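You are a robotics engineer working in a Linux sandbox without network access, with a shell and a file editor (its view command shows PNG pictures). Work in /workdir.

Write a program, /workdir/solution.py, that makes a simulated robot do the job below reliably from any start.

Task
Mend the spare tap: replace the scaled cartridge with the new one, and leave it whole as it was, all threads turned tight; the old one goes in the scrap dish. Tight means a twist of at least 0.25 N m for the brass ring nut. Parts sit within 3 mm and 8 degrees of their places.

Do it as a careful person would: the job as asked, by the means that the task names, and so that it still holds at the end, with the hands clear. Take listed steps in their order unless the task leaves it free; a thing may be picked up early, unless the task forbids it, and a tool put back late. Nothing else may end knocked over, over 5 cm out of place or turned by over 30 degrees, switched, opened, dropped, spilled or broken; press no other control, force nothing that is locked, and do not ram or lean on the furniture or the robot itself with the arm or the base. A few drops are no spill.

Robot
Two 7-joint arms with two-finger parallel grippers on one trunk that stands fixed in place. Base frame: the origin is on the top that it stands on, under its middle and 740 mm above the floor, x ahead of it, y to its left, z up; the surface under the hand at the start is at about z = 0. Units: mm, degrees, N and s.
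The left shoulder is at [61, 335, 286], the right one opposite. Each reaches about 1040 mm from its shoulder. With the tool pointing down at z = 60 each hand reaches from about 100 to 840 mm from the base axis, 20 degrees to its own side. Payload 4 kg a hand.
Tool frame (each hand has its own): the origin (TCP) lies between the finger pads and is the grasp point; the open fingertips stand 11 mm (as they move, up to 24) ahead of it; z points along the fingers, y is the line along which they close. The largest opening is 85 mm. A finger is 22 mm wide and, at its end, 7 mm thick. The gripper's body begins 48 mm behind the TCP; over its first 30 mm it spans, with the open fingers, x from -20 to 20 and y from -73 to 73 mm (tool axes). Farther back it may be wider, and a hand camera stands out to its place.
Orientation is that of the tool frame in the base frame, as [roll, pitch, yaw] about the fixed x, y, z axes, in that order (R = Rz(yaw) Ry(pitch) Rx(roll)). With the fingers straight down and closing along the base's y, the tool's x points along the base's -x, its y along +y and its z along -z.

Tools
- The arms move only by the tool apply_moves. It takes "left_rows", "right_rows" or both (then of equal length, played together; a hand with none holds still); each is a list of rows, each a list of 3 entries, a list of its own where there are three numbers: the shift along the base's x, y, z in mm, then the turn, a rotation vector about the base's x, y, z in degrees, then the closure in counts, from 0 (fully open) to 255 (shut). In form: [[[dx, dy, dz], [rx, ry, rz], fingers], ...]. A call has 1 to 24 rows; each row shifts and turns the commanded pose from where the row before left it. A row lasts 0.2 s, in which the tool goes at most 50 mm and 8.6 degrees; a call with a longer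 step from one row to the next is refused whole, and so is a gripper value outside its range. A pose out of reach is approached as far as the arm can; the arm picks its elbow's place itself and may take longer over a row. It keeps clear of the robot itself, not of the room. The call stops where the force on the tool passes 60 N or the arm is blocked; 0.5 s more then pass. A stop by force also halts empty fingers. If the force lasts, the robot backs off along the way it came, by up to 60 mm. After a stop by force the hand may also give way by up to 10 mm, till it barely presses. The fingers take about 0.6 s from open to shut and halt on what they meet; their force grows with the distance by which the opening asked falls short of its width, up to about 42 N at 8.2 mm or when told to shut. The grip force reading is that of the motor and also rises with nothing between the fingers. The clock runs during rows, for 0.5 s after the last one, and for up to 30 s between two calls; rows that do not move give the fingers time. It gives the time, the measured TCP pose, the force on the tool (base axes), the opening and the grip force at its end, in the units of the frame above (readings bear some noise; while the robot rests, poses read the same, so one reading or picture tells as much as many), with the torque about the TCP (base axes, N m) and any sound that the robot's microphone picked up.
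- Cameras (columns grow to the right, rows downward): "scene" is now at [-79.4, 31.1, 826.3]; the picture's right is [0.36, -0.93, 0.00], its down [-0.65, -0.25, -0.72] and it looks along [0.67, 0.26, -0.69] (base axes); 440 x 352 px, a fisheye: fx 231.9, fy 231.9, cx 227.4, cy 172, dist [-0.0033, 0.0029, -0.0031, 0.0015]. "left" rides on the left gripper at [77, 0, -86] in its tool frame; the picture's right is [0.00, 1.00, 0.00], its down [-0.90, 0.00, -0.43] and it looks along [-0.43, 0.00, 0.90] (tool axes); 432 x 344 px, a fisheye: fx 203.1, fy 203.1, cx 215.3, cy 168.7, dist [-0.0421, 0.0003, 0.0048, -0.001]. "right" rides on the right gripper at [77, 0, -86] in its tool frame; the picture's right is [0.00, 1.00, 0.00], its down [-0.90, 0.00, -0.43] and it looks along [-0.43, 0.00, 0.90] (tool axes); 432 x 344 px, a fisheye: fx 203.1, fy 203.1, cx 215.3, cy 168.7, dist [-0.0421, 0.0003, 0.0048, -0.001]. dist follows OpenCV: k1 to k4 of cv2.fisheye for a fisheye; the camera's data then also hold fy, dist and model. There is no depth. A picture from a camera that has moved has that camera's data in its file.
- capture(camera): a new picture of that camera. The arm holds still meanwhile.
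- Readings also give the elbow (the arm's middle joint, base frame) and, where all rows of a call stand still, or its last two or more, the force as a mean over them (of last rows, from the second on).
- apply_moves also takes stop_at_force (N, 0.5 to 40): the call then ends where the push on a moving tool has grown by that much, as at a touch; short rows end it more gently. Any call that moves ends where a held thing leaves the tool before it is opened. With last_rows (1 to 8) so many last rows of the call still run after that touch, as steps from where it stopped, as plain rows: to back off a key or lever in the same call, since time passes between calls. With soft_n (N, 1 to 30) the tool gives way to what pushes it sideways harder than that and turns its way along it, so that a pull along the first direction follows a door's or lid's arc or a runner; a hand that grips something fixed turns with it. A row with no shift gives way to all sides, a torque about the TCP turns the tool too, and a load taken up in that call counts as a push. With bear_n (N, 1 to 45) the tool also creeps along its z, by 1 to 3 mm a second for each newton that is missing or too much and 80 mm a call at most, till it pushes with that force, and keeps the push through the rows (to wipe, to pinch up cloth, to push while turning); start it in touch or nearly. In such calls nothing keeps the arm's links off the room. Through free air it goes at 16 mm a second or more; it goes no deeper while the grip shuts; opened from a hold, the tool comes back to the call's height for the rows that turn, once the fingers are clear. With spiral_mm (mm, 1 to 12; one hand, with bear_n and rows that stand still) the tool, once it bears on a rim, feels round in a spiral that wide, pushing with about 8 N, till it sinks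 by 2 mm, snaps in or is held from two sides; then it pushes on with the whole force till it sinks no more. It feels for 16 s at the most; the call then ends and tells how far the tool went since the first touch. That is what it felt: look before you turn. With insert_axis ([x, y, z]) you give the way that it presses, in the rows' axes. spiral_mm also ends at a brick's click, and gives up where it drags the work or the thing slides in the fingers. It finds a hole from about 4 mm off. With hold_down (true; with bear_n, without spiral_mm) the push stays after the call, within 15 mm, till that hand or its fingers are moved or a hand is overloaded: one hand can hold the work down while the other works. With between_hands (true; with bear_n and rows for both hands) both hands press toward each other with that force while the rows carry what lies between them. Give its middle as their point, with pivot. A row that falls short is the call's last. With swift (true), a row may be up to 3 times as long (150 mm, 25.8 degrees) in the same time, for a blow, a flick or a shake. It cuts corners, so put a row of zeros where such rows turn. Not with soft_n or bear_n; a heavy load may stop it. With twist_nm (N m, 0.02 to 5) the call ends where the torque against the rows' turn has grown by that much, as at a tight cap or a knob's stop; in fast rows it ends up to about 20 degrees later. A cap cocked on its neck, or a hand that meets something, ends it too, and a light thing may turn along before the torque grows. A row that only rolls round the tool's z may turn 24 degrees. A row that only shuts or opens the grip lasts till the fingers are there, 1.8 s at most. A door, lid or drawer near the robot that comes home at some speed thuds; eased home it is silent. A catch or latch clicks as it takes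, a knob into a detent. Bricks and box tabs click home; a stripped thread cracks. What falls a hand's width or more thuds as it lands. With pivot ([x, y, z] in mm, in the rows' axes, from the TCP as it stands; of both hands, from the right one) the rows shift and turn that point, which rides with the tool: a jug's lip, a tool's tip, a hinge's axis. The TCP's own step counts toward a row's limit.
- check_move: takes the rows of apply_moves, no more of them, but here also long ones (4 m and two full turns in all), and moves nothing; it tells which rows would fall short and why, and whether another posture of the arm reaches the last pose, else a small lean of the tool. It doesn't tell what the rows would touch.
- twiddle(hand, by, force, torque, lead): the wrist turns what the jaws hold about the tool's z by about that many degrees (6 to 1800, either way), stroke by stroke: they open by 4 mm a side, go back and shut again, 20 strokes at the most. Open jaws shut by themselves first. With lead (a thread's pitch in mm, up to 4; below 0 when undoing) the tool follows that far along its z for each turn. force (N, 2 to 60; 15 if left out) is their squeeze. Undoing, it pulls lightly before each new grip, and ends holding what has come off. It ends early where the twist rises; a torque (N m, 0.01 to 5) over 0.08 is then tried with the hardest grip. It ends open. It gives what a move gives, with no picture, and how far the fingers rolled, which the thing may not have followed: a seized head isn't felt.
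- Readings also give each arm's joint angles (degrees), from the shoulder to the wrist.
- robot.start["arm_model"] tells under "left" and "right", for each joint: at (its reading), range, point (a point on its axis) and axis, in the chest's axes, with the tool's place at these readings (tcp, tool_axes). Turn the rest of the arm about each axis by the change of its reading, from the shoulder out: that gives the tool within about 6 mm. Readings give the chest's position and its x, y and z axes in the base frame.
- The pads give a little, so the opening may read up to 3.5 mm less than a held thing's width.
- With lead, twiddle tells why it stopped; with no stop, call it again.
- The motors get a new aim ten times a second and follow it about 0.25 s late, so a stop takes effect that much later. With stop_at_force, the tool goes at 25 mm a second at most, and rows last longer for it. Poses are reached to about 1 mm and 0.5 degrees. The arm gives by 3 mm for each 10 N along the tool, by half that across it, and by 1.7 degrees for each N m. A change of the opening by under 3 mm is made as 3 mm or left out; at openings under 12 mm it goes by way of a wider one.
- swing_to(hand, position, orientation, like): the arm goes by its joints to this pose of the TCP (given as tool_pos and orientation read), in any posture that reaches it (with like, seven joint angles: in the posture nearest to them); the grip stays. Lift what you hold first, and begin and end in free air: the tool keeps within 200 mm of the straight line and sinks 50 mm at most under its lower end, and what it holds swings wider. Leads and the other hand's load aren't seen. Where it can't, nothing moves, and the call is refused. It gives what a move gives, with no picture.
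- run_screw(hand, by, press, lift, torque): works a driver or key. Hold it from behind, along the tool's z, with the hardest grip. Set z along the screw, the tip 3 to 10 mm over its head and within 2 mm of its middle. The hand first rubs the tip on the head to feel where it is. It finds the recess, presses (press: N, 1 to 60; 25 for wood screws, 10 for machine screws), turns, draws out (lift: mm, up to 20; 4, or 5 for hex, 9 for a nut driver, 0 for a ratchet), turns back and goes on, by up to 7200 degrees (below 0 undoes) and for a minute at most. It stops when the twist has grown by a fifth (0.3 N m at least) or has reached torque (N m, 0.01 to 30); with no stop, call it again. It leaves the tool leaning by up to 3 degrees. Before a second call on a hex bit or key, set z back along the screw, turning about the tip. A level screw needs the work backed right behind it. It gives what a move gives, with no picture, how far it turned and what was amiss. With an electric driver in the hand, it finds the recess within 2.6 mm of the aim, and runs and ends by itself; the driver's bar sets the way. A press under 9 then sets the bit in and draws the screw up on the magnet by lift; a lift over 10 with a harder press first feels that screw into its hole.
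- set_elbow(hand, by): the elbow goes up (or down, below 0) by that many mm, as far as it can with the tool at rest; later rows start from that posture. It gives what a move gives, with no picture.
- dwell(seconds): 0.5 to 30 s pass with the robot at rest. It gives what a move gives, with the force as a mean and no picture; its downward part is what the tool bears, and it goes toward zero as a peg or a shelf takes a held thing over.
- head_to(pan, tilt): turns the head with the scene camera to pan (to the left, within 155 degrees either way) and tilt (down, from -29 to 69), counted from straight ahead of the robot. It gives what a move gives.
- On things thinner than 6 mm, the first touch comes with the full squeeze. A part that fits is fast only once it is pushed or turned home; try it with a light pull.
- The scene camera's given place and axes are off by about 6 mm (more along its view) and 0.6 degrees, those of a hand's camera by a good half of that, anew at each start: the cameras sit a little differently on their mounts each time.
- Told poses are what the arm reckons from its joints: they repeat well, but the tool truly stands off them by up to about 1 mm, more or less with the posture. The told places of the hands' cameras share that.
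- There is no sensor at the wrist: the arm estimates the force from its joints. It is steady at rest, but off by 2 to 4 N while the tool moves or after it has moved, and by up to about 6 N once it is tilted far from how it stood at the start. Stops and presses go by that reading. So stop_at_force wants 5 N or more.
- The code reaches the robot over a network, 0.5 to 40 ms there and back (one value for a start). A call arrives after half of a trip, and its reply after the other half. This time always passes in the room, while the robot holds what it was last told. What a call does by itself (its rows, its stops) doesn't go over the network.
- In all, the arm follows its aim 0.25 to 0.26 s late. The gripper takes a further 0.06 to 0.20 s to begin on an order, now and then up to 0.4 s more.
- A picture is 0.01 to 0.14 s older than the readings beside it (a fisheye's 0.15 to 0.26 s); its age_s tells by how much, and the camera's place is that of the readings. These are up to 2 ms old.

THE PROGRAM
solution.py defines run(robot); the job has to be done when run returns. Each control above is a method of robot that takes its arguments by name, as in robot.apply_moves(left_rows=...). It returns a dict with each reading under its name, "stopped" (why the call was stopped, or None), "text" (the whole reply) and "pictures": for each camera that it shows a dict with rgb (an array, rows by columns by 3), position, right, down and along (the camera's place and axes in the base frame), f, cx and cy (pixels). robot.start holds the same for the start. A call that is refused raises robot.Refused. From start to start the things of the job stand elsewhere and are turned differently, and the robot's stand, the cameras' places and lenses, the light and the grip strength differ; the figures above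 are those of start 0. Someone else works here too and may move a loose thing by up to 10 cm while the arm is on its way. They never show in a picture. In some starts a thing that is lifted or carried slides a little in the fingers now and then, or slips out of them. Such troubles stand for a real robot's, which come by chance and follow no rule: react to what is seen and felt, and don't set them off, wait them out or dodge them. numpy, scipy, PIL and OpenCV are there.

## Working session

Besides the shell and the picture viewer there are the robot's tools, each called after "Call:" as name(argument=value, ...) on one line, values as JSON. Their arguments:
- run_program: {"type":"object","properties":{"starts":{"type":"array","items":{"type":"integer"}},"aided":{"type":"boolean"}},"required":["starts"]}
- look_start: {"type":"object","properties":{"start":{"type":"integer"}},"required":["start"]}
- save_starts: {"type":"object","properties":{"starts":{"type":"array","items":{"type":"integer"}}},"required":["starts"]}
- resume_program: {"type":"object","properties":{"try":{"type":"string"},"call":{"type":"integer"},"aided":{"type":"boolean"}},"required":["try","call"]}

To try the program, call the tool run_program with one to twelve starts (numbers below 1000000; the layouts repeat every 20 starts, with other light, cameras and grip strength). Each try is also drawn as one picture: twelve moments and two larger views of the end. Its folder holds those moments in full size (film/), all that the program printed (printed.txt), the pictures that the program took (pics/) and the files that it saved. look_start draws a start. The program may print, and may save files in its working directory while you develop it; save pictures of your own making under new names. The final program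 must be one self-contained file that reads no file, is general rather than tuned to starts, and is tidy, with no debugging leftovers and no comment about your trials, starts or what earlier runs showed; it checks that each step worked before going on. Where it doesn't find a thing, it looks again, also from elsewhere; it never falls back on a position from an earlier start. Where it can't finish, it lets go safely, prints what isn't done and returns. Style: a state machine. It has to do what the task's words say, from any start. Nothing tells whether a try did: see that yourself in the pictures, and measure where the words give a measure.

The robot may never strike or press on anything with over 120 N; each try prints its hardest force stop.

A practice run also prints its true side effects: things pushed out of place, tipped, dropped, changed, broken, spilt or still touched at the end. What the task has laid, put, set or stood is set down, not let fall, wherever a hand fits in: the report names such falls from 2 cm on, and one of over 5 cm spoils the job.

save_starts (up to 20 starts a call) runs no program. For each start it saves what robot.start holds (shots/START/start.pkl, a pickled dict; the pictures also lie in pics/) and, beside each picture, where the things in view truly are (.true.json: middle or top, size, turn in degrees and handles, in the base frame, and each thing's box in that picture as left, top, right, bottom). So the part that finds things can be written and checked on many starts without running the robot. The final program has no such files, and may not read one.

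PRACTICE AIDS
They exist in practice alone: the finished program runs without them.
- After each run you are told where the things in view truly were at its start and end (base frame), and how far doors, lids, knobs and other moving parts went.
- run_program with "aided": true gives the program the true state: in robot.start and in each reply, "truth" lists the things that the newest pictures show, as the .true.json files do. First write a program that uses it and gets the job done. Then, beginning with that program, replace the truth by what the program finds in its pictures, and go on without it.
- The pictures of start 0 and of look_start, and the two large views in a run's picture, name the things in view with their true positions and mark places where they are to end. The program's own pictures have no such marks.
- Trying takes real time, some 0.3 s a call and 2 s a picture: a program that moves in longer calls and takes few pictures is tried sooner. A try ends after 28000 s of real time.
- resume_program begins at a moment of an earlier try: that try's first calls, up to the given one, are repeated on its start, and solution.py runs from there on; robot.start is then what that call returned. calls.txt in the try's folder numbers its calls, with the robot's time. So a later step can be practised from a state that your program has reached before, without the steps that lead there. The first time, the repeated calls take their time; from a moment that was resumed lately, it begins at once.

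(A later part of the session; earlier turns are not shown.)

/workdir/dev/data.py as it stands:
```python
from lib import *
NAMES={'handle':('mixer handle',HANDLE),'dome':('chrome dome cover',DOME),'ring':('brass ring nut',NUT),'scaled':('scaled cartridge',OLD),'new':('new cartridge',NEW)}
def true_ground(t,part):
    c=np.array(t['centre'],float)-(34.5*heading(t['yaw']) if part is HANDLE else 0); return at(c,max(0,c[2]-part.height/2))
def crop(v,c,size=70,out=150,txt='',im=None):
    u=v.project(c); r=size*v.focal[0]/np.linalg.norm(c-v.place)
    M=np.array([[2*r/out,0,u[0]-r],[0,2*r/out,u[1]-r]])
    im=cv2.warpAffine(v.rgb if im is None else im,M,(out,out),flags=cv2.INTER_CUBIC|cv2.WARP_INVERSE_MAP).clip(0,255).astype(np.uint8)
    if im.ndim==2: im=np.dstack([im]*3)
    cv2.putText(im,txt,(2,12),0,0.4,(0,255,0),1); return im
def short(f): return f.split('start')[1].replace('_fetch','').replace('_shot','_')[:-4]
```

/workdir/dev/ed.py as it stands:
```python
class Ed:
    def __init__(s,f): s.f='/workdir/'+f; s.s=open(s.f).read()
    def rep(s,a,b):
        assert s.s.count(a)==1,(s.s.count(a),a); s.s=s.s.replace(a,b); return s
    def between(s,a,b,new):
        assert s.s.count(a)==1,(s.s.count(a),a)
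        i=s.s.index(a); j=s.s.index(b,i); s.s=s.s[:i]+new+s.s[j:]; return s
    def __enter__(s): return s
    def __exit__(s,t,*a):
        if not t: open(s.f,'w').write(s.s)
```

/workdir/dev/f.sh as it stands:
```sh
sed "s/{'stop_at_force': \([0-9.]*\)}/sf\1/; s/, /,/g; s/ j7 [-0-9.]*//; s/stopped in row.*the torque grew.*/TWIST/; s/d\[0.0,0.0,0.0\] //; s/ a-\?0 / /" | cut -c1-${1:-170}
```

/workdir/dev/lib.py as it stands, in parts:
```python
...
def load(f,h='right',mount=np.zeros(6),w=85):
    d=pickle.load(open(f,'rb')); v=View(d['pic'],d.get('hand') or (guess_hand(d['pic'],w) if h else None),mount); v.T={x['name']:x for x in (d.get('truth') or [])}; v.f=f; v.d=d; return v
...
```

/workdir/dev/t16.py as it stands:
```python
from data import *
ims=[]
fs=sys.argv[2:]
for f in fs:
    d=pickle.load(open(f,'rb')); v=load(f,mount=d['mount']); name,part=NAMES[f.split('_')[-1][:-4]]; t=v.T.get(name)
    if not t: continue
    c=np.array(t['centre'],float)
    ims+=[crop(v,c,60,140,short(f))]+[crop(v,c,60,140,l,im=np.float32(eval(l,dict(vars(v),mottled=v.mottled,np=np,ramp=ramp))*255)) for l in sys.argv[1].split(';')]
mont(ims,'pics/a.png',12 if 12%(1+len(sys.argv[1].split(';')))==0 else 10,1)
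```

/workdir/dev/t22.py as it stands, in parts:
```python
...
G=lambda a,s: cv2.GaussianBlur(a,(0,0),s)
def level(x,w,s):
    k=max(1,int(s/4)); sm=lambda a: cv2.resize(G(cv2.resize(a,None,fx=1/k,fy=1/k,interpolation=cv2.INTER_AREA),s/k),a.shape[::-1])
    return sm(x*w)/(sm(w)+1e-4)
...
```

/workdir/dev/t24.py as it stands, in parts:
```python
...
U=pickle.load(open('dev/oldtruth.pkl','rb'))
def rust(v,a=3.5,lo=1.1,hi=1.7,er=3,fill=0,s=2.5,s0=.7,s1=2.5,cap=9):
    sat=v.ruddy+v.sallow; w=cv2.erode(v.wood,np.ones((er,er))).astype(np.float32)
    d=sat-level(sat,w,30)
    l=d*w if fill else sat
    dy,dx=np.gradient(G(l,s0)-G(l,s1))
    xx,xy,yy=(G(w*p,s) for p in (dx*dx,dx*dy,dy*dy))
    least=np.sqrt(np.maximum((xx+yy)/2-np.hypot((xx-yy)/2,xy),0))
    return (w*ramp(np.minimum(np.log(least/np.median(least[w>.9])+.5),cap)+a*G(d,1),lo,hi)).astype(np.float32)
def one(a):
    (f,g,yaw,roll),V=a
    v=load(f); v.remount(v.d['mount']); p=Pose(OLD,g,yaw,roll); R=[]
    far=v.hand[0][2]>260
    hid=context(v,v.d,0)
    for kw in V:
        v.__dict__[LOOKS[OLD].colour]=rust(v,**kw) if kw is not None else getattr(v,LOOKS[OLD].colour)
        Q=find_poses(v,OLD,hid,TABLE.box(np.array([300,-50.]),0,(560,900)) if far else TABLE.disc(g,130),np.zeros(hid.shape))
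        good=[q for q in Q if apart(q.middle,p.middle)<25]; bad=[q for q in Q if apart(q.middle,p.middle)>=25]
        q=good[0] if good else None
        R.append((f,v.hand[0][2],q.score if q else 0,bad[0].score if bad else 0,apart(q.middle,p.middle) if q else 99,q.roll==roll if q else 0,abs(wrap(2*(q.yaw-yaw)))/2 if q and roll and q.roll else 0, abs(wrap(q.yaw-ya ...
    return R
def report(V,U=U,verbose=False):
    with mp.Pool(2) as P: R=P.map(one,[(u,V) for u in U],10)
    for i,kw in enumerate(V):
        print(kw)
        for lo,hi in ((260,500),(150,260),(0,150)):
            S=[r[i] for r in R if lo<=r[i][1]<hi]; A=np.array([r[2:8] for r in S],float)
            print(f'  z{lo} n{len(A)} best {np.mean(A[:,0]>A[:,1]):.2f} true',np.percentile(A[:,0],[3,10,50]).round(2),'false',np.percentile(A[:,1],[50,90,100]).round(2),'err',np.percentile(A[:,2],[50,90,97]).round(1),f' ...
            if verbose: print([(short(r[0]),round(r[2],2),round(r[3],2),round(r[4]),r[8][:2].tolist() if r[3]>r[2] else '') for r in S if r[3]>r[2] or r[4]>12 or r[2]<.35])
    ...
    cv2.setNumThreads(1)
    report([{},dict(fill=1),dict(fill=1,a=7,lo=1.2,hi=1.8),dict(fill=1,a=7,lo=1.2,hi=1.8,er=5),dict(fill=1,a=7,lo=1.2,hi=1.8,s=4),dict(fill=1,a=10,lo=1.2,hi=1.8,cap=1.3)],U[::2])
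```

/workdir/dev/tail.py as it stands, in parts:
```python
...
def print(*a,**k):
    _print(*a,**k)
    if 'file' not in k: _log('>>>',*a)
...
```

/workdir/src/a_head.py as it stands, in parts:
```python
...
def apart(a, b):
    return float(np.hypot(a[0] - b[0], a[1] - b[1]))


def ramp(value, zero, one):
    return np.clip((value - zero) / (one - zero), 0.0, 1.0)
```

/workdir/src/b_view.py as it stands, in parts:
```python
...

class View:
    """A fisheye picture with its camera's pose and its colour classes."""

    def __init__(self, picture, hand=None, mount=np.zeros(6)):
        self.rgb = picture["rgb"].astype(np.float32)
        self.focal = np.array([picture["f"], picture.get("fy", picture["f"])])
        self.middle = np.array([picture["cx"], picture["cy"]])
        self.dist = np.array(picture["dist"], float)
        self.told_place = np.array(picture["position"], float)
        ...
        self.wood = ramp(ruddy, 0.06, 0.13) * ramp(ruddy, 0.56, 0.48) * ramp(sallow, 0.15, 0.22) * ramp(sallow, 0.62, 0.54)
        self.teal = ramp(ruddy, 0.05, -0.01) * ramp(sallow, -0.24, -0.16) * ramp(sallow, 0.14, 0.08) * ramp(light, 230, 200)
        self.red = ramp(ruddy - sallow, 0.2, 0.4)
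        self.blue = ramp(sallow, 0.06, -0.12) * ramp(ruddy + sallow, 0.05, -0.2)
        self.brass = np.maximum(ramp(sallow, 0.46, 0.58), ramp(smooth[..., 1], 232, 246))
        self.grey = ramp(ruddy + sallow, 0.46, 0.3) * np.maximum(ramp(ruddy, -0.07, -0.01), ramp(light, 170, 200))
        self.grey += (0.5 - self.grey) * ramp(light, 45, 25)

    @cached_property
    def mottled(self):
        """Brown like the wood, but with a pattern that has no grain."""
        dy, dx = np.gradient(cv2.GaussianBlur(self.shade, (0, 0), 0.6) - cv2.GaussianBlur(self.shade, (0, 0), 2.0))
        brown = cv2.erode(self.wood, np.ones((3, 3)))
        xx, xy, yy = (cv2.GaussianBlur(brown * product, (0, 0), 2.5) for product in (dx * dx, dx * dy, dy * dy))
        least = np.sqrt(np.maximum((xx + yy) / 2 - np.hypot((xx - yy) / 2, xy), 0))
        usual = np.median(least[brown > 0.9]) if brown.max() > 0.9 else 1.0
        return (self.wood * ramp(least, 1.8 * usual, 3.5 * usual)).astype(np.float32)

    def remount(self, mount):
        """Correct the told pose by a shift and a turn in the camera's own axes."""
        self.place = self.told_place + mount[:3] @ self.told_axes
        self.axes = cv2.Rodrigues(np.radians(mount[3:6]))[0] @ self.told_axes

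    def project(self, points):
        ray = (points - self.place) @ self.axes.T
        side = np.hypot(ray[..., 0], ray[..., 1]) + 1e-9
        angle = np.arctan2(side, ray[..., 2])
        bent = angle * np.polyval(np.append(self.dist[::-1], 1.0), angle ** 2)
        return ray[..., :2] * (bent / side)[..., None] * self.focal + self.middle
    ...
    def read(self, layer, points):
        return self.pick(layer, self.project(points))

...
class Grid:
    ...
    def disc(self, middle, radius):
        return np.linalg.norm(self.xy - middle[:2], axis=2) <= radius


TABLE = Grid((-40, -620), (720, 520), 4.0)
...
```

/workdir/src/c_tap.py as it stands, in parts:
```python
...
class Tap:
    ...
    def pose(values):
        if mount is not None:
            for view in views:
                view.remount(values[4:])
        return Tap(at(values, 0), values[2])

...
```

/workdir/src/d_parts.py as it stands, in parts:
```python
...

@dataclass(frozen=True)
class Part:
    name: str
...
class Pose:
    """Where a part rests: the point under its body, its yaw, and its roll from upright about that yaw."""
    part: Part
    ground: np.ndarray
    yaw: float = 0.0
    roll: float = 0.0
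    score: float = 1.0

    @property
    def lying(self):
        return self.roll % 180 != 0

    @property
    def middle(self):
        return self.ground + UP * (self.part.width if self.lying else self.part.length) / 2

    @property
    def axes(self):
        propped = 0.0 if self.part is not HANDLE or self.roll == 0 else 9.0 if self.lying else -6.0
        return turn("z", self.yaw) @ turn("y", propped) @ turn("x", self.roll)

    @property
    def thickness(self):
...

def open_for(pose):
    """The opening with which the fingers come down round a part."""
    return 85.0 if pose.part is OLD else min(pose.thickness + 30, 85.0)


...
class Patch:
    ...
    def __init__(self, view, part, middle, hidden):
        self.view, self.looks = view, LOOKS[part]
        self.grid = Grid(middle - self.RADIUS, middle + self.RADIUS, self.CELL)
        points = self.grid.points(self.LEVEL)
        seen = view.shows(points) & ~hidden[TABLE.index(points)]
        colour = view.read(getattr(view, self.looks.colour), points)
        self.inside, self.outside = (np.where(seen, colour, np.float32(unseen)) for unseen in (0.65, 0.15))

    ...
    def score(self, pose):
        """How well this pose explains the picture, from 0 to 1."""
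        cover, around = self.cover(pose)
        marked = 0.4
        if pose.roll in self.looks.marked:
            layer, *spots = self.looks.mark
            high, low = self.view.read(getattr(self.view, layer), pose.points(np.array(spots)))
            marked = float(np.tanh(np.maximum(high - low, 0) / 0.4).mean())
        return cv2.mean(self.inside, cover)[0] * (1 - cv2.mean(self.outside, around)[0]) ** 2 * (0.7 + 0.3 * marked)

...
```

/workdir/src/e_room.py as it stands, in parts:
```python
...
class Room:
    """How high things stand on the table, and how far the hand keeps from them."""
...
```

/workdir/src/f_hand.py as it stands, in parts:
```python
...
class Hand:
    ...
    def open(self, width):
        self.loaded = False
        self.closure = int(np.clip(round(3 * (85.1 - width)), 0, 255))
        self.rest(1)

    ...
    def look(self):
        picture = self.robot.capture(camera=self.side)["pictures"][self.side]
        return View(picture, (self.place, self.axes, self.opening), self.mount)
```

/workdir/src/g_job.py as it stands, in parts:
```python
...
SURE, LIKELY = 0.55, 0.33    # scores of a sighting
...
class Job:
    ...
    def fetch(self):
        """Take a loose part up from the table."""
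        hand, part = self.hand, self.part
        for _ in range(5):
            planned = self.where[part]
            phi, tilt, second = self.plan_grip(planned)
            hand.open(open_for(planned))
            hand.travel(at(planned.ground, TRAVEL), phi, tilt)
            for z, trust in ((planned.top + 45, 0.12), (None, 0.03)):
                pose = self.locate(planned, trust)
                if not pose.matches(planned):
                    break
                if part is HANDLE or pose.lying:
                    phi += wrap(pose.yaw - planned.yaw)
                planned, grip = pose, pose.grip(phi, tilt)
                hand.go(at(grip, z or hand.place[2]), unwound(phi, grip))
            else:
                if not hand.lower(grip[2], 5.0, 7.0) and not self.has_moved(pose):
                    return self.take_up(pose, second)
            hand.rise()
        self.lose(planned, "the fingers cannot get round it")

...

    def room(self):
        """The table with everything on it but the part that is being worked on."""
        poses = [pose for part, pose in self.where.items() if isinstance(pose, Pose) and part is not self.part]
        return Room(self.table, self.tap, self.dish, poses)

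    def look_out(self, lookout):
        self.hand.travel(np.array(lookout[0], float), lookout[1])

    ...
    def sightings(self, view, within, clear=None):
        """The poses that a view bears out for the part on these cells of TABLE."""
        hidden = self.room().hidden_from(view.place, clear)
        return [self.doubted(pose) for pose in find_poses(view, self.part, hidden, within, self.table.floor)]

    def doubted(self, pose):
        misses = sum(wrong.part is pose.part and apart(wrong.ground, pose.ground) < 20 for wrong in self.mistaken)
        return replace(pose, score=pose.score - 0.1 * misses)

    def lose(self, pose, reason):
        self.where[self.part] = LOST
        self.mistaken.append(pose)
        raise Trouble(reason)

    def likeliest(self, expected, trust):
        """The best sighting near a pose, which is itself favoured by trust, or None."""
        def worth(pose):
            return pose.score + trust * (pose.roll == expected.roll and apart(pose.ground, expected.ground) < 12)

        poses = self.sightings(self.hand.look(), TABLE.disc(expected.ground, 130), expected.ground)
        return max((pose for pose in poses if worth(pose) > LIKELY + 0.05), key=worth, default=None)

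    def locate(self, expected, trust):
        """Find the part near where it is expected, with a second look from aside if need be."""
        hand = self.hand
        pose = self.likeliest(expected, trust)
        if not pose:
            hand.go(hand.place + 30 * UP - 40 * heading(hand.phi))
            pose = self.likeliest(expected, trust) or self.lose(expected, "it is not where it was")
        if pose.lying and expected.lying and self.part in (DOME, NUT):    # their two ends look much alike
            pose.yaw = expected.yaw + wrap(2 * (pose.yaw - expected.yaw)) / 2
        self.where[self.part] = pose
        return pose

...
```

```bash
cd /workdir && python3 - <<'E'
import sys; sys.path.insert(0,'dev')
from ed import Ed
with Ed('src/b_view.py') as e:
    e.between("    @cached_property\n    def mottled","    def remount",'''    @cached_property
    def mottled(self):
        """Brown like the wood, but deeper in colour, and spotted where the wood has a grain."""
        brown = cv2.erode(self.wood.astype(np.float32), np.ones((3, 3)))
        depth = self.ruddy + self.sallow
        depth = brown * (depth - blur(depth * brown, 30) / (blur(brown, 30) + 1e-4))
        dy, dx = np.gradient(blur(depth, 0.7) - blur(depth, 2.5))
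        xx, xy, yy = (blur(brown * product, 2.5) for product in (dx * dx, dx * dy, dy * dy))
        spots = np.sqrt(np.maximum((xx + yy) / 2 - np.hypot((xx - yy) / 2, xy), 0))
        usual = np.median(spots[brown > 0.9]) if brown.max() > 0.9 else 1.0
        return (brown * ramp(np.log(spots / usual + 0.5) + 7 * blur(depth, 1), 1.2, 1.8)).astype(np.float32)

''')
    e.rep("class View:",'''def blur(layer, sigma):
    return cv2.GaussianBlur(layer, (0, 0), sigma)


class View:''')
with Ed('src/d_parts.py') as e:
    e.rep("""        self.inside, self.outside = (np.where(seen, colour, np.float32(unseen)) for unseen in (0.65, 0.15))""",
"""        self.shown, self.inside, self.outside = (np.where(seen, colour, np.float32(unseen)) for unseen in (0, 0.65, 0.15))""")
    e.rep("""        return cv2.mean(self.inside, cover)[0] * (1 - cv2.mean(self.outside, around)[0]) ** 2 * (0.7 + 0.3 * marked)""",
"""        outline = cv2.mean(self.inside, cover)[0] * (1 - cv2.mean(self.outside, around)[0]) ** 2
        return outline * ramp(cv2.mean(self.shown, cover)[0], 0.05, 0.35) * (0.7 + 0.3 * marked)""")
import re,glob
for f in glob.glob('src/*.py'):
    s=open(f).read()
    s2=re.sub(r"cv2\.GaussianBlur\(((?:[^()]|\([^()]*\))+?), \(0, 0\), ",lambda m: m.group(0) if m.group(1)=='layer' else f"blur({m.group(1)}, ",s)
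    open(f,'w').write(s2)
E
grep -n "blur(\|GaussianBlur" src/*.py | cut -c1-200; cat > dev/t25.py <<'E'
from t24 import *
cv2.setNumThreads(1)
report([None],U,True)
E
time python3 dev/t25.py
```

```text
src/b_view.py:7:def blur(layer, sigma):
src/b_view.py:8:    return cv2.GaussianBlur(layer, (0, 0), sigma)
src/b_view.py:25:        smooth = blur(self.rgb, 0.7)
src/b_view.py:47:        depth = brown * (depth - blur(depth * brown, 30) / (blur(brown, 30) + 1e-4))
src/b_view.py:48:        dy, dx = np.gradient(blur(depth, 0.7) - blur(depth, 2.5))
src/b_view.py:49:        xx, xy, yy = (blur(brown * product, 2.5) for product in (dx * dx, dx * dy, dy * dy))
src/b_view.py:52:        return (brown * ramp(np.log(spots / usual + 0.5) + 7 * blur(depth, 1), 1.2, 1.8)).astype(np.float32)
src/b_view.py:153:        score = blur(shares[0] * shares[1], 1.0)
src/d_parts.py:215:    peak = (blur(colour, 1.2 * spread) - 1.5 * blur(colour, 3 * spread)) * within
src/d_parts.py:249:    change = sum(np.abs(step - blur(step, 10)) for step in steps)
src/d_parts.py:250:    return blur(change, 2.5) > 0.1
src/e_room.py:45:        usual = blur(ruddy * weight, 20) / (blur(weight, 20) + 1e-4)
None
  z260 n199 best 0.92 true [0.   0.39 0.57] false [0.   0.41 0.56] err [ 3.4 12.  99. ] roll 0.77 yaw [10. 80.] flip 0.08
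[('11/v192_search_scaled', 0, np.float64(0.56), 99, [174.0, 19.0]), ('11/v263_search_scaled', np.float64(0.38), np.float64(0.38), 22, ''), ('11/v403_search_scaled', 0, np.float64(0.53), 99, [173.0, 19.0]), ('16/v168_search_scaled', 0, np.float64(0.43), 99, [92.0, 263.0]), ('16/v188_search_scaled', 0, np.float64(0.41), 99, [307.0, 275.0]), ('16/v190_search_scaled', 0, np.float64(0.43), 99, [178.0, 10.0]), ('16/v192_search_scaled', 0, np.float64(0.37), 99, [362.0, -14.0]), ('16/v220_search_scaled', np.float64(0.38), np.float64(0.42), 15, [108.0, 292.0]), ('16/v240_search_scaled', 0, np.float64(0.41), 99, [104.0, 174.0]), ('16/v242_search_scaled', 0, np.float64(0.41), 99, [92.0, 263.0]), ('18/v145_search_scaled', np.float64(0.4), np.float64(0.44), 7, [59.0, 260.0]), ('18/v176_search_scaled', np.float64(0.39), 0, 12, ''), ('18/v255_search_scaled', np.float64(0.4), np.float64(0.37), 20, ''), ('200/v202_search_scaled', np.float64(0.38), 0, 22, ''), ('200/v252_search_scaled', np.float64(0.31), np.float64(0.41), 23, [323.0, 188.0]), ('202/v215_search_scaled', np.float64(0.39), 0, 15, ''), ('203/v258_search_scaled', np.float64(0.34), np.float64(0.32), 4, ''), ('204/v141_search_scaled', np.float64(0.41), 0, 14, ''), ('204/v479_search_scaled', np.float64(0.36), np.float64(0.39), 11, [270.0, 266.0]), ('208/v326_search_scaled', np.float64(0.34), np.float64(0.4), 25, [78.0, 258.0]), ('5/v146_search_scaled', np.float64(0.4), np.float64(0.44), 4, [453.0, -481.0]), ('5/v348_search_scaled', np.float64(0.32), np.float64(0.29), 23, ''), ('5/v370_search_scaled', 0, np.float64(0.4), 99, [181.0, 11.0]), ('5/v376_search_scaled', 0, np.float64(0.49), 99, [453.0, -478.0])]
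  z150 n73 best 0.99 true [0.39 0.5  0.63] false [0.   0.34 0.38] err [ 2.1  4.5 10.3] roll 0.96 yaw [ 5. 66.] flip 0.03
[('16/v198_scaled', np.float64(0.34), np.float64(0.38), 11, [206.0, 278.0]), ('200/v206_scaled', np.float64(0.4), 0, 12, '')]
  z0 n125 best 1.00 true [0.33 0.41 0.61] false [0.   0.32 0.46] err [2.1 5.2 9.5] roll 0.94 yaw [2. 4.] flip 0.06
[('16/v203_scaled', np.float64(0.35), np.float64(0.29), 13, ''), ('16/v252_scaled', np.float64(0.41), np.float64(0.34), 21, ''), ('18/v186_scaled', np.float64(0.33), 0, 4, ''), ('200/v211_scaled', np.float64(0.51), 0, 14, ''), ('204/v163_scaled', np.float64(0.31), 0, 4, ''), ('204/v188_scaled', np.float64(0.27), 0, 2, ''), ('204/v493_scaled', np.float64(0.3), 0, 2, ''), ('206/v182_scaled', np.float64(0.33), 0, 2, '')]
real	0m53.530s
user	1m40.506s
sys	0m4.787s
```

```bash
cd /workdir && rm -f pics/a.png; R=runs/026_start; python3 dev/t16.py "mottled;wood" ${R}204/v163* ${R}204/v188* ${R}204/v493* ${R}18/v186* ${R}206/v182* ${R}16/v203* ${R}16/v252* ${R}200/v211* ${R}16/v198* ${R}200/v206* ${R}16/v168* ${R}16/v188* ${R}16/v190* ${R}16/v192* ${R}11/../025_start11/v192* ${R}5/v370* ${R}5/v376* ${R}16/v240* ${R}200/v202* 2>&1 | tail -3
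```

```text
    d=pickle.load(open(f,'rb')); v=load(f,mount=d['mount']); name,part=NAMES[f.split('_')[-1][:-4]]; t=v.T.get(name)
                  ~~~~^^^^^^^^
FileNotFoundError: [Errno 2] No such file or directory: 'runs/026_start11/../025_start11/v192*'
```

```bash
cd /workdir && rm -f pics/a.png; R=runs/026_start; python3 dev/t16.py "mottled;wood" ${R}204/v163* ${R}204/v188* ${R}204/v493* ${R}18/v186* ${R}206/v182* ${R}16/v203* ${R}16/v252* ${R}200/v211* ${R}16/v198* ${R}200/v206* ${R}16/v168* ${R}16/v188* ${R}16/v190* ${R}16/v192* runs/025_start11/v192* ${R}5/v370* ${R}5/v376* ${R}16/v240* ${R}200/v202* 2>&1 | tail -3
```

```text
(no output)
```

View /workdir/pics/a.png

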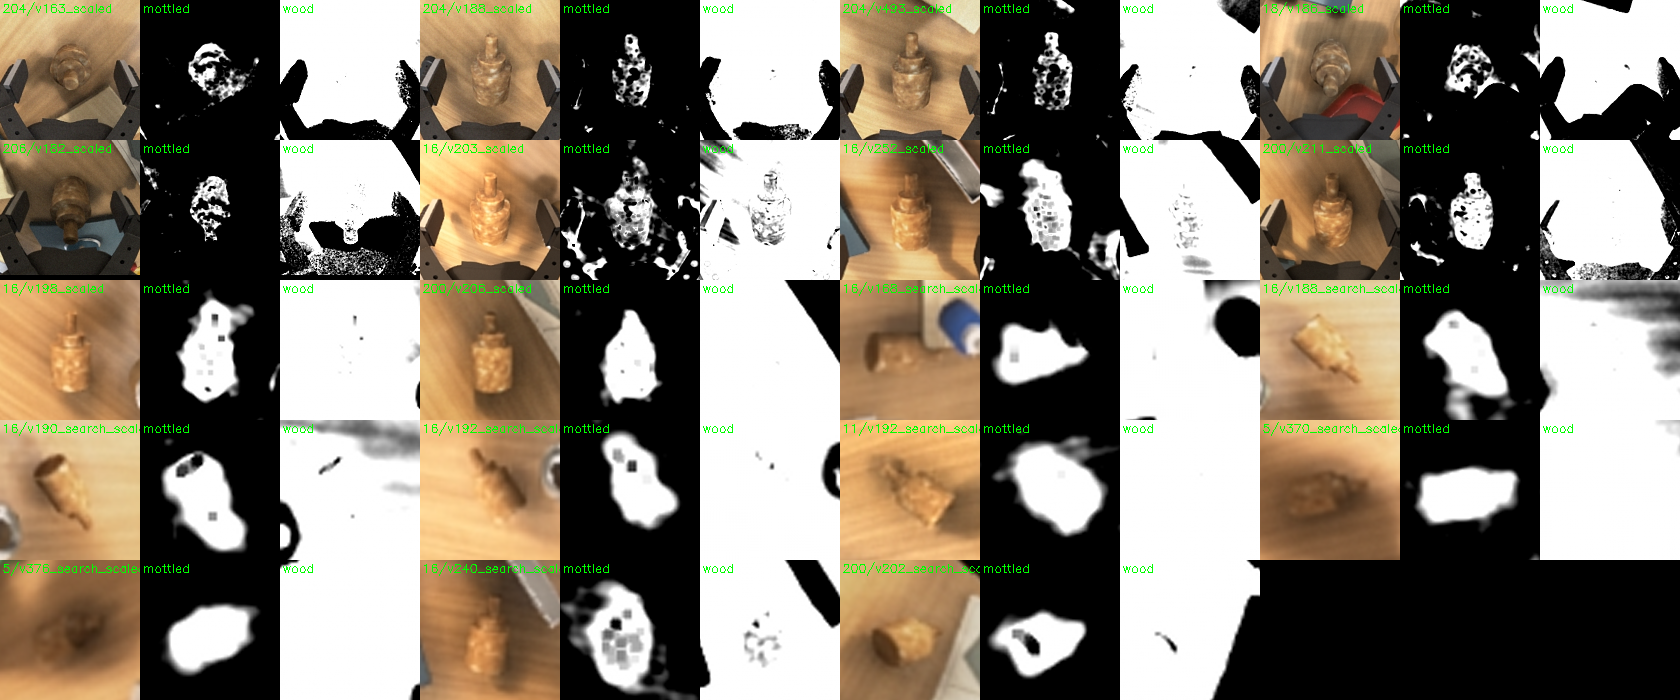

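```bash
cd /workdir && python3 - <<'E'
import sys; sys.path.insert(0,'dev')
from ed import Ed
with Ed('dev/t24.py') as e:
    e.between("def rust(","def one(",'''def rust(v,a=7,lo=1.2,wid=.6,close=1,k=9,dil=15,sb=1,share=0):
    brown=cv2.erode(v.wood.astype(np.float32),np.ones((3,3)))
    depth=v.ruddy+v.sallow; depth=brown*(depth-level(depth,brown,30))
    dy,dx=np.gradient(G(depth,.7)-G(depth,2.5))
    xx,xy,yy=(G(brown*p,2.5) for p in (dx*dx,dx*dy,dy*dy))
    least=np.sqrt(np.maximum((xx+yy)/2-np.hypot((xx-yy)/2,xy),0))
    e=np.log(least/np.median(least[brown>.9])+.5)+a*G(depth,sb)
    e=cv2.morphologyEx(e,cv2.MORPH_CLOSE,np.ones((close,close)))
    top=cv2.dilate(G(e,2),np.ones((dil,dil)))
    thr=np.maximum(lo,np.maximum(top-k,share*top))
    return (v.wood*ramp(e-thr,0,wid)).astype(np.float32)
''')
    e.between("    report([{}",",U[::2])","    report([{},dict(close=7),dict(close=7,share=.5),dict(close=7,share=.6),dict(close=9,share=.6,lo=1.1,wid=.4),dict(close=7,share=.55,a=10,lo=1.3,dil=21)]")
E
time python3 dev/t24.py
```

```text
{}
  z260 n98 best 0.91 true [0.   0.38 0.57] false [0.   0.41 0.53] err [ 3.5 14.6 99. ] roll 0.74 yaw [10. 47.] flip 0.09
  z150 n40 best 1.00 true [0.5  0.52 0.64] false [0.   0.03 0.35] err [2.1 3.9 5.3] roll 0.95 yaw [4. 8.] flip 0.00
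  z0 n61 best 1.00 true [0.34 0.4  0.62] false [0.   0.33 0.38] err [2.2 5.  6.6] roll 0.95 yaw [2. 4.] flip 0.03
{'close': 7}
  z260 n98 best 0.90 true [0.   0.35 0.56] false [0.   0.41 0.53] err [ 3.7 19.9 99. ] roll 0.73 yaw [12. 51.] flip 0.10
  z150 n40 best 1.00 true [0.49 0.52 0.64] false [0.   0.34 0.35] err [2.1 4.4 6. ] roll 0.90 yaw [5. 8.] flip 0.00
  z0 n61 best 1.00 true [0.38 0.46 0.65] false [0.   0.35 0.41] err [2.1 5.7 6.8] roll 0.97 yaw [2. 3.] flip 0.05
{'close': 7, 'share': 0.5}
  z260 n98 best 0.98 true [0.42 0.49 0.61] false [0.   0.41 0.53] err [ 3.3  8.4 18.4] roll 0.91 yaw [ 6. 21.] flip 0.08
  z150 n40 best 1.00 true [0.52 0.56 0.64] false [0.   0.03 0.39] err [2.  3.4 4.5] roll 0.95 yaw [4. 5.] flip 0.00
  z0 n61 best 1.00 true [0.4  0.47 0.65] false [0.   0.33 0.41] err [2.3 5.5 7. ] roll 0.93 yaw [2. 2.] flip 0.02
{'close': 7, 'share': 0.6}
  z260 n98 best 0.99 true [0.41 0.5  0.59] false [0.   0.38 0.48] err [ 3.4 10.6 13.6] roll 0.93 yaw [ 4. 14.] flip 0.11
  z150 n40 best 1.00 true [0.5  0.52 0.62] false [0.   0.   0.35] err [2.3 4.  5.1] roll 1.00 yaw [4. 6.] flip 0.00
  z0 n61 best 1.00 true [0.39 0.44 0.6 ] false [0.   0.3  0.42] err [2.9 6.6 7.9] roll 0.92 yaw [2. 3.] flip 0.03
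{'close': 9, 'share': 0.6, 'lo': 1.1, 'wid': 0.4}
  z260 n98 best 0.98 true [0.47 0.52 0.62] false [0.37 0.44 0.51] err [ 3.3 10.5 21. ] roll 0.91 yaw [ 4. 10.] flip 0.09
  z150 n40 best 1.00 true [0.52 0.56 0.63] false [0.   0.   0.36] err [2.2 3.8 4.3] roll 0.97 yaw [4. 5.] flip 0.00
  z0 n61 best 1.00 true [0.49 0.53 0.65] false [0.   0.34 0.43] err [2.7 6.7 8.9] roll 0.95 yaw [2. 5.] flip 0.05
{'close': 7, 'share': 0.55, 'a': 10, 'lo': 1.3, 'dil': 21}
  z260 n98 best 0.98 true [0.44 0.5  0.61] false [0.32 0.43 0.54] err [ 3.4 10.9 15. ] roll 0.94 yaw [ 5. 10.] flip 0.09
  z150 n40 best 1.00 true [0.52 0.54 0.63] false [0.   0.   0.36] err [2.1 4.4 5.1] roll 1.00 yaw [4. 5.] flip 0.00
  z0 n61 best 1.00 true [0.4  0.43 0.6 ] false [0.   0.32 0.42] err [2.7 7.2 9.5] roll 0.92 yaw [2. 3.] flip 0.05
real	2m2.236s
user	3m49.929s
sys	0m4.733s
```

```bash
cd /workdir && python3 - <<'E'
import sys; sys.path.insert(0,'dev')
from ed import Ed
with Ed('src/b_view.py') as e:
    e.rep("""        return (brown * ramp(np.log(spots / usual + 0.5) + 7 * blur(depth, 1), 1.2, 1.8)).astype(np.float32)
""","""        sign = cv2.morphologyEx(np.log(spots / usual + 0.5) + 7 * blur(depth, 1), cv2.MORPH_CLOSE, np.ones((9, 9)))
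        enough = np.maximum(0.55 * cv2.dilate(blur(sign, 2), np.ones((15, 15))), 1.1)
        return (self.wood * ramp(sign - enough, 0.0, 0.4)).astype(np.float32)
""")
with Ed('src/d_parts.py') as e:
    e.between("def open_for(pose):","@dataclass\nclass Dish","")
    e.rep('''    @property
    def hold(self):''','''    @property
    def opening(self):
        """How wide the jaws come down round it."""
        return min(self.thickness + 30, 85.0)

    @property
    def hold(self):''')
with Ed('src/g_job.py') as e:
    e.rep("open_for(planned)","planned.opening"); e.rep("open_for(pose)","pose.opening")
    e.between("    def doubted(self, pose):","    def lose(",'''    def doubted(self, pose):
        """The pose with a lower score where it was wrongly seen before, or where another part lies."""
        wrong = [other for other in self.mistaken if other.part is pose.part] + 2 * self.others()
        return replace(pose, score=pose.score - 0.1 * sum(apart(other.ground, pose.ground) < 25 for other in wrong))

''')
    e.between("    def room(self):","    def look_out(",'''    def others(self):
        """The poses of the parts on the table, but for the one that is being worked on."""
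        return [pose for part, pose in self.where.items() if isinstance(pose, Pose) and part is not self.part]

    def room(self):
        return Room(self.table, self.tap, self.dish, self.others())

''')
    e.between("    def likeliest(self","    def locate(",'''    def likeliest(self, expected, trust):
        """The best sighting near a pose, which is itself favoured by trust, or None."""
        def as_expected(pose):
            return pose.roll == expected.roll and apart(pose.ground, expected.ground) < 12

        poses = self.sightings(self.hand.look(), TABLE.disc(expected.ground, 130), expected.ground)
        poses = [pose for pose in poses if as_expected(pose) or pose.score > LIKELY + 0.05]
        return max(poses, key=lambda pose: pose.score + trust * as_expected(pose), default=None)

''')
E
time python3 dev/t25.py; (time python3 dev/t11.py _new.pkl _handle.pkl _dome.pkl _ring.pkl) 2>&1 | cut -c1-330
```

```text
None
  z260 n199 best 0.93 true [0.   0.5  0.63] false [0.36 0.45 0.55] err [ 3.2 10.7 99. ] roll 0.88 yaw [4. 9.] flip 0.04
[('11/v192_search_scaled', 0, np.float64(0.51), 99, [173.0, 18.0]), ('11/v263_search_scaled', 0, np.float64(0.4), 99, [315.0, 265.0]), ('11/v403_search_scaled', 0, np.float64(0.55), 99, [174.0, 17.0]), ('112/v315_search_scaled', 0, np.float64(0.47), 99, [403.0, -480.0]), ('16/v188_search_scaled', np.float64(0.58), np.float64(0.48), 22, ''), ('16/v190_search_scaled', 0, np.float64(0.47), 99, [326.0, 162.0]), ('16/v192_search_scaled', 0, np.float64(0.51), 99, [340.0, 163.0]), ('16/v220_search_scaled', 0, np.float64(0.47), 99, [85.0, 180.0]), ('16/v240_search_scaled', 0, np.float64(0.52), 99, [338.0, 166.0]), ('16/v242_search_scaled', 0, np.float64(0.41), 99, [178.0, 10.0]), ('18/v176_search_scaled', np.float64(0.52), np.float64(0.29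), 14, ''), ('200/v250_search_scaled', 0, np.float64(0.44), 99, [293.0, 318.0]), ('200/v252_search_scaled', 0, np.float64(0.35), 99, [456.0, -242.0]), ('204/v509_search_scaled', np.float64(0.49), np.float64(0.42), 16, ''), ('5/v171_search_scaled', 0, np.float64(0.4), 99, [400.0, -402.0]), ('5/v348_search_scaled', 0, np.float64(0.38), 99, [404.0, -406.0]), ('5/v370_search_scaled', 0, np.float64(0.4), 99, [44.0, 261.0])]
  z150 n73 best 0.99 true [0.47 0.56 0.65] false [0.   0.32 0.48] err [2.  3.9 5.1] roll 0.96 yaw [3. 5.] flip 0.00
[('16/v198_scaled', np.float64(0.33), np.float64(0.48), 16, [212.0, 285.0])]
  z0 n125 best 0.99 true [0.47 0.54 0.66] false [0.   0.34 0.47] err [2.1 6.3 8.8] roll 0.96 yaw [2. 4.] flip 0.06
[('16/v200_scaled', np.float64(0.41), np.float64(0.47), 23, [245.0, 220.0]), ('16/v203_scaled', np.float64(0.37), 0, 25, ''), ('213/v241_scaled', np.float64(0.61), 0, 14, '')]
handle 0 z 250 3/3 [-0.9  0.3] [1.2 1.5] yaw 1.0 dz 0.0 sc 0.66 0.69 lead 0.01 []
handle 0 z 150 26/27 [ 0.1 -0.2] [2.5 2. ] yaw 2.0 dz 0.0 sc 0.5 0.75 lead 0.06 [('020:34/v305', (180, 1, np.float64(0.38)))]
handle 0 z 55 24/24 [ 0.2 -0.2] [2.2 1.6] yaw 1.0 dz 0.0 sc 0.79 0.84 lead 0.17 []
handle 0 z 0 21/21 [ 0.7 -0.2] [2.9 1.3] yaw 2.0 dz 0.0 sc 0.63 0.65 lead 0.05 []
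handle 90 z 250 2/3 [-0.7 -1.2] [1.4 1.7] yaw 2.0 dz 0.0 sc 0.34 0.4 lead 0.04 [('022:3/v112', (270, 4, np.float64(0.5)))]
handle 90 z 150 7/9 [1.  0.1] [2.3 1.8] yaw 1.0 dz 0.0 sc 0.55 0.65 lead 0.03 [('022:3/v127', (270, 5, np.float64(0.51))), ('022:8/v115', (270, 3, np.float64(0.46)))]
handle 90 z 55 6/6 [1.  0.5] [1.7 0.9] yaw 1.0 dz 0.0 sc 0.68 0.69 lead 0.14 []
handle 90 z 0 2/3 [3.  0.1] [4.  0.3] yaw 1.0 dz 0.0 sc 0.62 0.64 lead 0.14 [('022:1/v129', (270, 1, np.float64(0.5)))]
handle 180 z 250 3/3 [ 0.4 -1. ] [0.6 1.7] yaw 1.0 dz 0.0 sc 0.58 0.6 lead 0.04 []
handle 180 z 150 11/12 [0.4 0.4] [1.8 1.2] yaw 2.0 dz 0.0 sc 0.52 0.7 lead 0.12 [('025:112/v084', (0, 6, np.float64(0.44)))]
handle 180 z 55 9/9 [-0.4  0.3] [4.4 1.4] yaw 3.0 dz 0.0 sc 0.47 0.7 lead 0.01 []
handle 180 z 0 5/6 [0.8 0.3] [1.5 0.8] yaw 1.0 dz 0.0 sc 0.62 0.66 lead 0.13 [('025:112/v089', (270, 7, np.float64(0.53)))]
handle 270 z 250 2/3 [-1.6 -3.3] [3.  4.4] yaw 1.0 dz 0.0 sc 0.38 0.48 lead 0.05 [('022:8/v165', (180, 102, np.float64(0.29)))]
handle 270 z 150 9/9 [-0.1  0.3] [1.4 1. ] yaw 3.0 dz 0.0 sc 0.57 0.68 lead 0.1 []
handle 270 z 55 6/6 [0.8 0. ] [1.2 0.6] yaw 1.0 dz 0.0 sc 0.67 0.69 lead 0.15 []
handle 270 z 0 3/3 [1.8 0.8] [3.4 1.8] yaw 2.0 dz 0.0 sc 0.56 0.61 lead 0.06 []
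dome c 0 z 250 3/3 [ 0.1 -0.8] [0.3 2.6] yaw 0.0 dz 0.0 sc 0.71 0.77 lead 0.11 []
dome c 0 z 150 39/40 [0.9 0.2] [2.7 1.6] yaw 0.0 dz 0.0 sc 0.53 0.82 lead 0.08 [('020:27/v264', (180, 0, np.float64(0.78)))]
dome c 0 z 55 36/37 [1.5 0.6] [3.3 7.1] yaw 0.0 dz 0.0 sc 0.7 0.83 lead 0.21 [('025:11/v066', (90, 74, np.float64(0.54)))]
dome c 0 z 0 31/31 [0.8 0.3] [3.7 2. ] yaw 0.0 dz 0.0 sc 0.49 0.75 lead 0.06 []
dome c 90 z 250 2/2 [-2.7  0.9] [3.3 2.1] yaw 93.0 dz 0.0 sc 0.67 0.68 lead 0.12 []
dome c 90 z 150 4/4 [-0.3 -0.4] [1.7 4.7] yaw 175.0 dz 0.0 sc 0.67 0.67 lead 0.06 []
dome c 90 z 55 2/2 [-1.   1.9] [1.9 3.2] yaw 2.0 dz 0.0 sc 0.67 0.67 lead 0.06 []
dome c 180 z 250 2/2 [-0.  -0.9] [0.4 2.1] yaw 0.0 dz 0.0 sc 0.64 0.67 lead 0.17 []
dome c 180 z 150 7/7 [0.4 0.2] [1.8 1.4] yaw 0.0 dz 0.0 sc 0.67 0.73 lead 0.11 []
dome c 180 z 55 4/4 [0.5 0.6] [2.3 1.1] yaw 0.0 dz 0.0 sc 0.59 0.76 lead 0.09 []
dome c 180 z 0 2/2 [0.9 1.3] [0.9 1.5] yaw 0.0 dz 0.0 sc 0.47 0.52 lead 0.0 []
ring n 0 z 250 2/2 [-0.2 -1.6] [0.5 2.4] yaw 0.0 dz 0.0 sc 0.81 0.81 lead 0.12 []
ring n 0 z 150 28/29 [ 0.2 -0.1] [2.3 2.1] yaw 0.0 dz 0.0 sc 0.55 0.84 lead 0.03 [('020:34/v185', (90, 89, np.float64(0.29)))]
ring n 0 z 55 26/27 [ 1.1 -0.2] [4.1 1.9] yaw 0.0 dz 0.0 sc 0.67 0.89 lead 0.14 [('020:13/v176', (0, 27, np.float64(0.92)))]
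ring n 0 z 0 23/24 [ 2.4 -0. ] [6.4 1.9] yaw 0.0 dz 0.0 sc 0.83 0.88 lead 0.17 [('020:27/v185', (90, 23, np.float64(0.46)))]
ring n 90 z 250 1/1 [ 0.6 -1.3] [0.6 1.3] yaw 0.0 dz 0.0 sc 0.64 0.64 lead 0.21 []
ring n 90 z 150 3/3 [0.5 0.4] [2.1 0.7] yaw 2.0 dz 0.0 sc 0.7 0.71 lead 0.17 []
ring n 90 z 55 3/3 [ 1.6 -0.2] [3.1 0.8] yaw 5.0 dz 0.0 sc 0.74 0.74 lead 0.09 []
ring n 90 z 0 1/1 [3.8 0.5] [3.8 0.5] yaw 1.0 dz 0.0 sc 0.75 0.75 lead 0.13 []
ring n 180 z 250 1/1 [ 0.1 -0.9] [0.1 0.9] yaw 0.0 dz 0.0 sc 0.76 0.76 lead 0.13 []
ring n 180 z 150 8/9 [0.3 0.3] [1.  2.9] yaw 0.0 dz 0.0 sc 0.4 0.73 lead 0.01 [('024:112/v245', None)]
ring n 180 z 55 5/5 [0.8 0.1] [1.6 1.1] yaw 0.0 dz 0.0 sc 0.72 0.79 lead 0.1 []
ring n 180 z 0 4/4 [2.4 0.1] [3.4 1.1] yaw 0.0 dz 0.0 sc 0.7 0.76 lead 0.07 []
new ca 0 z 150 33/33 [-1.   0.2] [3.3 1.8] yaw 0.0 dz 0.0 sc 0.39 0.56 lead 0.23 []
new ca 0 z 55 31/32 [-1.1  0.1] [3.6 2.4] yaw 0.0 dz 0.0 sc 0.6 0.66 lead 0.27 [('020:0/v164', (0, 28, np.float64(0.7)))]
new ca 0 z 0 31/31 [0.6 0.2] [2.9 1.9] yaw 0.0 dz 0.0 sc 0.63 0.67 lead 0.25 []
new ca 90 z 150 90/90 [-0.3 -0.3] [4.2 2. ] yaw 5.0 dz 0.0 sc 0.73 0.81 lead 0.23 []
new ca 90 z 55 22/22 [-2.4 -0.2] [5.1 0.9] yaw 5.0 dz 0.0 sc 0.67 0.68 lead 0.1 []

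real	3m11.026s
user	3m9.239s
sys	0m0.526s
real	0m57.543s
user	1m46.464s
sys	0m6.219s
```

```bash
cd /workdir/runs && grep -n -B14 -m1 "cannot reach its aim" 026_start202/log.txt | bash ../dev/f.sh 260; grep -n -B6 -m1 "cannot reach its aim" 026_start214/log.txt | bash ../dev/f.sh 260;  grep -n -B12 -m1 "cannot get round" 026_start5/log.txt | bash ../dev/f.sh 200
```

```text
212-   TRUE scaled cartridge [84.0,245.0,17.0] yaw 170.0 tilt 90
213-216 362 search:scaled d[80.9,189.4,-19.5] g0  p [330.1,190.7,329.9] F [0.2,0.2,-0.1] Tz -0.11 w 85.2  
214-   TRUE scaled cartridge [84.0,245.0,17.0] yaw 170.0 tilt 90
215-218 368 search:scaled d[-0.1,-190.7,0.1] a-160 g0  p [329.8,-0.5,330.6] F [0.8,-0.5,0.2] Tz -0.11 w 85.2  
216-   TRUE scaled cartridge [84.0,245.0,17.0] yaw 170.0 tilt 90
217-220 372 search:scaled d[0.2,-229.5,19.4] a110 g0  p [330.6,-230.6,349.7] F [0.1,0.9,0.2] Tz -0.12 w 85.2  
218-222   CHECK right hand would fall short: row 3,4,5,6,7,8,9 (row 3: the arm would meet the robot's body; short by 55.0 mm and 4.0 degrees; no clear posture reaches the last pose from here; it does with the t
219-223   CHECK right hand would fall short: row 3,4,5,6,7,8,9 (row 3: the arm would meet the other arm; short by 40.0 mm and 3.0 degrees; no clear posture reaches the last pose from here; it does with the tool
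220-224   CHECK right hand would fall short: row 3,4,5,6,7,8,9 (row 3: the arm would meet the robot's body; short by 65.0 mm and 4.0 degrees; no clear posture reaches the last pose from here; it does with the t
221-225   CHECK right hand would fall short: row 3,4,5,6,7,8,9 (row 3: the arm would meet the other arm; short by 23.0 mm and 2.0 degrees; no clear posture reaches the last pose from here; it does with the tool
222-226   CHECK right hand would fall short: row 4,5,6,7,8,9 (row 4: the arm would meet the other arm; short by 63.0 mm and 0.0 degrees; another posture of the arm reaches the last pose)
223-228 372 fetch:scaled g0  p [330.7,-230.5,349.7] F [0.1,1.0,0.4] Tz -0.12 w 85.2  
224-229 375 fetch:scaled d[-246.7,475.5,-134.7] a-40 g0  p [107.9,199.8,228.0] F [0.3,0.5,-0.1] Tz -0.13 w 85.2  ["right hand out of reach,approached as far as the arm can: row 13 (row 13: the arm would meet the robot's body; short by 15.0 mm and 1.0 degrees)"
225-230 376 fetch:scaled d[-23.9,45.2,-13.0] a-4 g0  p [107.7,199.3,228.3] F [0.3,0.3,0.0] Tz -0.11 w 85.2  ["right hand out of reach,approached as far as the arm can: row 1 (row 1: the arm would meet the robot's body; short by 26.0 mm and 2.0 degrees)"]
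226:>>> fetch (scaled cartridge): the arm cannot reach its aim
155-   TRUE scaled cartridge [367.0,173.0,33.0] yaw -106.0 tilt 0
156-156 257 fetch:scaled g255  p [364.3,174.5,37.7] F [0.9,-1.2,2.1] Tz -0.04 w 34.4  
157-157 259 fetch:scaled d[0.0,0.0,177.3] g255  p [364.7,174.8,215.2] F [-0.3,0.0,1.0] Tz -0.14 w 34.4  
158-158 260 drop:scaled g255  p [364.5,174.9,215.7] F [0.6,0.4,0.6] Tz -0.22 w 34.4  
159-159 262 drop:scaled d[-272.5,9.1,-0.7] a-37 g255  p [122.1,182.9,214.1] F [0.7,1.7,0.7] Tz -0.19 w 34.4  ['right hand out of reach,approached as far as the arm can: row 7 (row 7: the arm would meet the other arm; short by 30.0 mm and 4.0 degrees)']
160-160 262 drop:scaled d[-30.1,1.1,0.9] a-4 g255  p [122.8,182.9,214.2] F [0.7,1.8,0.6] Tz -0.19 w 34.4  ['right hand out of reach,approached as far as the arm can: row 1 (row 1: the arm would meet the other arm; short by 30.0 mm and 4.0 degrees)']
161:>>> scrap (scaled cartridge): the arm cannot reach its aim
234-239 383 fetch:scaled d[0.0,0.0,-52.4] g0 sf7.0 p [343.4,-136.5,35.0] F [0.5,0.2,0.4] Tz 0.01 w 85.3 STOP 
235-240 384 fetch:scaled d[0.0,0.0,-7.5] g0 sf7.0 p [343.4,-136.3,35.1] F [-1.1,1.4,1.5] Tz 0.03 w 85.3 STOP 
236-241 386 fetch:scaled d[0.0,0.0,179.9] g0  p [343.7,-136.9,215.3] F [0.4,1.2,-1.5] Tz -0.03 w 85.3  
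237-243 387 fetch:scaled g0  p [344.2,-136.8,214.9] F [0.5,1.0,-1.2] Tz -0.04 w 85.3  
238-244 388 fetch:scaled d[-0.2,-0.2,0.1] g0  p [344.1,-136.8,214.9] F [0.4,0.9,-1.1] Tz -0.03 w 85.3  
239-   TRUE scaled cartridge [344.0,-137.0,17.0] yaw 90.0 tilt 90
240-246 390 fetch:scaled d[-0.1,-0.2,-134.9] g0  p [343.3,-136.6,79.8] F [-0.1,0.3,-1.1] Tz 0.05 w 85.3  
241-   TRUE scaled cartridge [344.0,-137.0,17.0] yaw 90.0 tilt 90
242-248 391 fetch:scaled d[0.7,-0.4,0.0] g0  p [344.3,-136.9,79.9] F [-0.1,0.7,-1.1] Tz 0.04 w 85.3  
243-249 394 fetch:scaled d[0.0,0.0,-52.4] g0 sf7.0 p [344.1,-136.5,35.1] F [-0.3,0.4,-0.3] Tz 0.06 w 85.3 STOP 
244-250 395 fetch:scaled d[0.0,0.0,-7.6] g0 sf7.0 p [344.0,-137.0,35.0] F [-0.8,-0.6,0.3] Tz 0.06 w 85.3 STOP 
245-251 397 fetch:scaled d[0.0,0.0,180.0] g0  p [344.3,-136.9,214.9] F [-0.2,0.8,-1.8] Tz 0.21 w 85.3  
246:>>> fetch (scaled cartridge): the fingers cannot get round it
```

```bash
cd /workdir && cat > dev/t26.py <<'E'
import glob,pickle,numpy as np
for r in sorted(glob.glob('runs/02[0345]_start*')):
    last={}; out=[]
    for f in sorted(glob.glob(r+'/v*.pkl')):
        d=pickle.load(open(f,'rb')); st=d.get('state',f)
        for t in d.get('truth') or []:
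            if 'centre' not in t or 'goal' in t['name']: continue
            n=t['name']; c=np.array(t['centre'],float)
            key=n.split()[0] if n.startswith(('new','scaled')) else n.split()[1] if len(n.split())>1 else n
            if n in last and np.linalg.norm(c-last[n][0])>6 and abs(c[2]-last[n][0][2])<10 and c[2]<60:
                out.append(f"{key}@{f.split('/')[-1][1:-4]} {last[n][0][:2].astype(int).tolist()}+{(c-last[n][0])[:2].astype(int).tolist()}")
            last[n]=(c,f)
    print(r[5:],out[:6])
E
python3 dev/t26.py | cut -c1-330
```

```text
020_start0 ['new@164_fetch_new [403, 112]+[61, -58]', 'new@168_fetch_new [464, 54]+[5, -5]']
020_start13 ['ring@176_fetch_ring [439, -428]+[-14, -91]']
020_start16 ['dome@280_fetch_dome [248, 208]+[14, 64]']
020_start18 []
020_start2 []
020_start27 []
020_start3 []
020_start34 []
020_start4 []
020_start5 []
020_start6 []
020_start8 []
023_start0 []
023_start11 []
023_start18 []
023_start4 []
024_start101 []
024_start105 []
024_start106 ['ring@259_search_ring [284, 64]+[2, 22]', 'dome@528_fetch_dome [488, -381]+[75, 16]']
024_start107 ['mixer@210_take_off_ring [189, -14]+[13, -12]']
024_start109 []
024_start110 []
024_start111 []
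024_start112 ['ring@241_search_ring [509, -528]+[-19, 70]']
024_start114 []
024_start115 []
024_start117 []
024_start119 ['handle@291_search_handle [219, -38]+[-31, 35]']
025_start101 ['handle@061_take_off_dome [317, 69]+[191, 89]', 'handle@415_fetch_handle [508, 158]+[-320, -82]', 'handle@428_search_handle [188, 76]+[-9, -3]']
025_start109 ['handle@061_take_off_dome [287, -53]+[-59, -67]', 'handle@253_fetch_scaled [227, -120]+[-1, -4]', 'handle@261_fetch_scaled [226, -124]+[5, 10]', 'scaled@261_fetch_scaled [270, -150]+[-5, -9]']
025_start11 ['dome@078_search_dome [471, -156]+[-54, -55]', 'dome@114_take_off_ring [417, -211]+[96, -111]']
025_start112 ['handle@102_take_off_dome [316, -84]+[-100, 173]', 'dome@145_take_off_ring [232, -65]+[-33, -30]']
```

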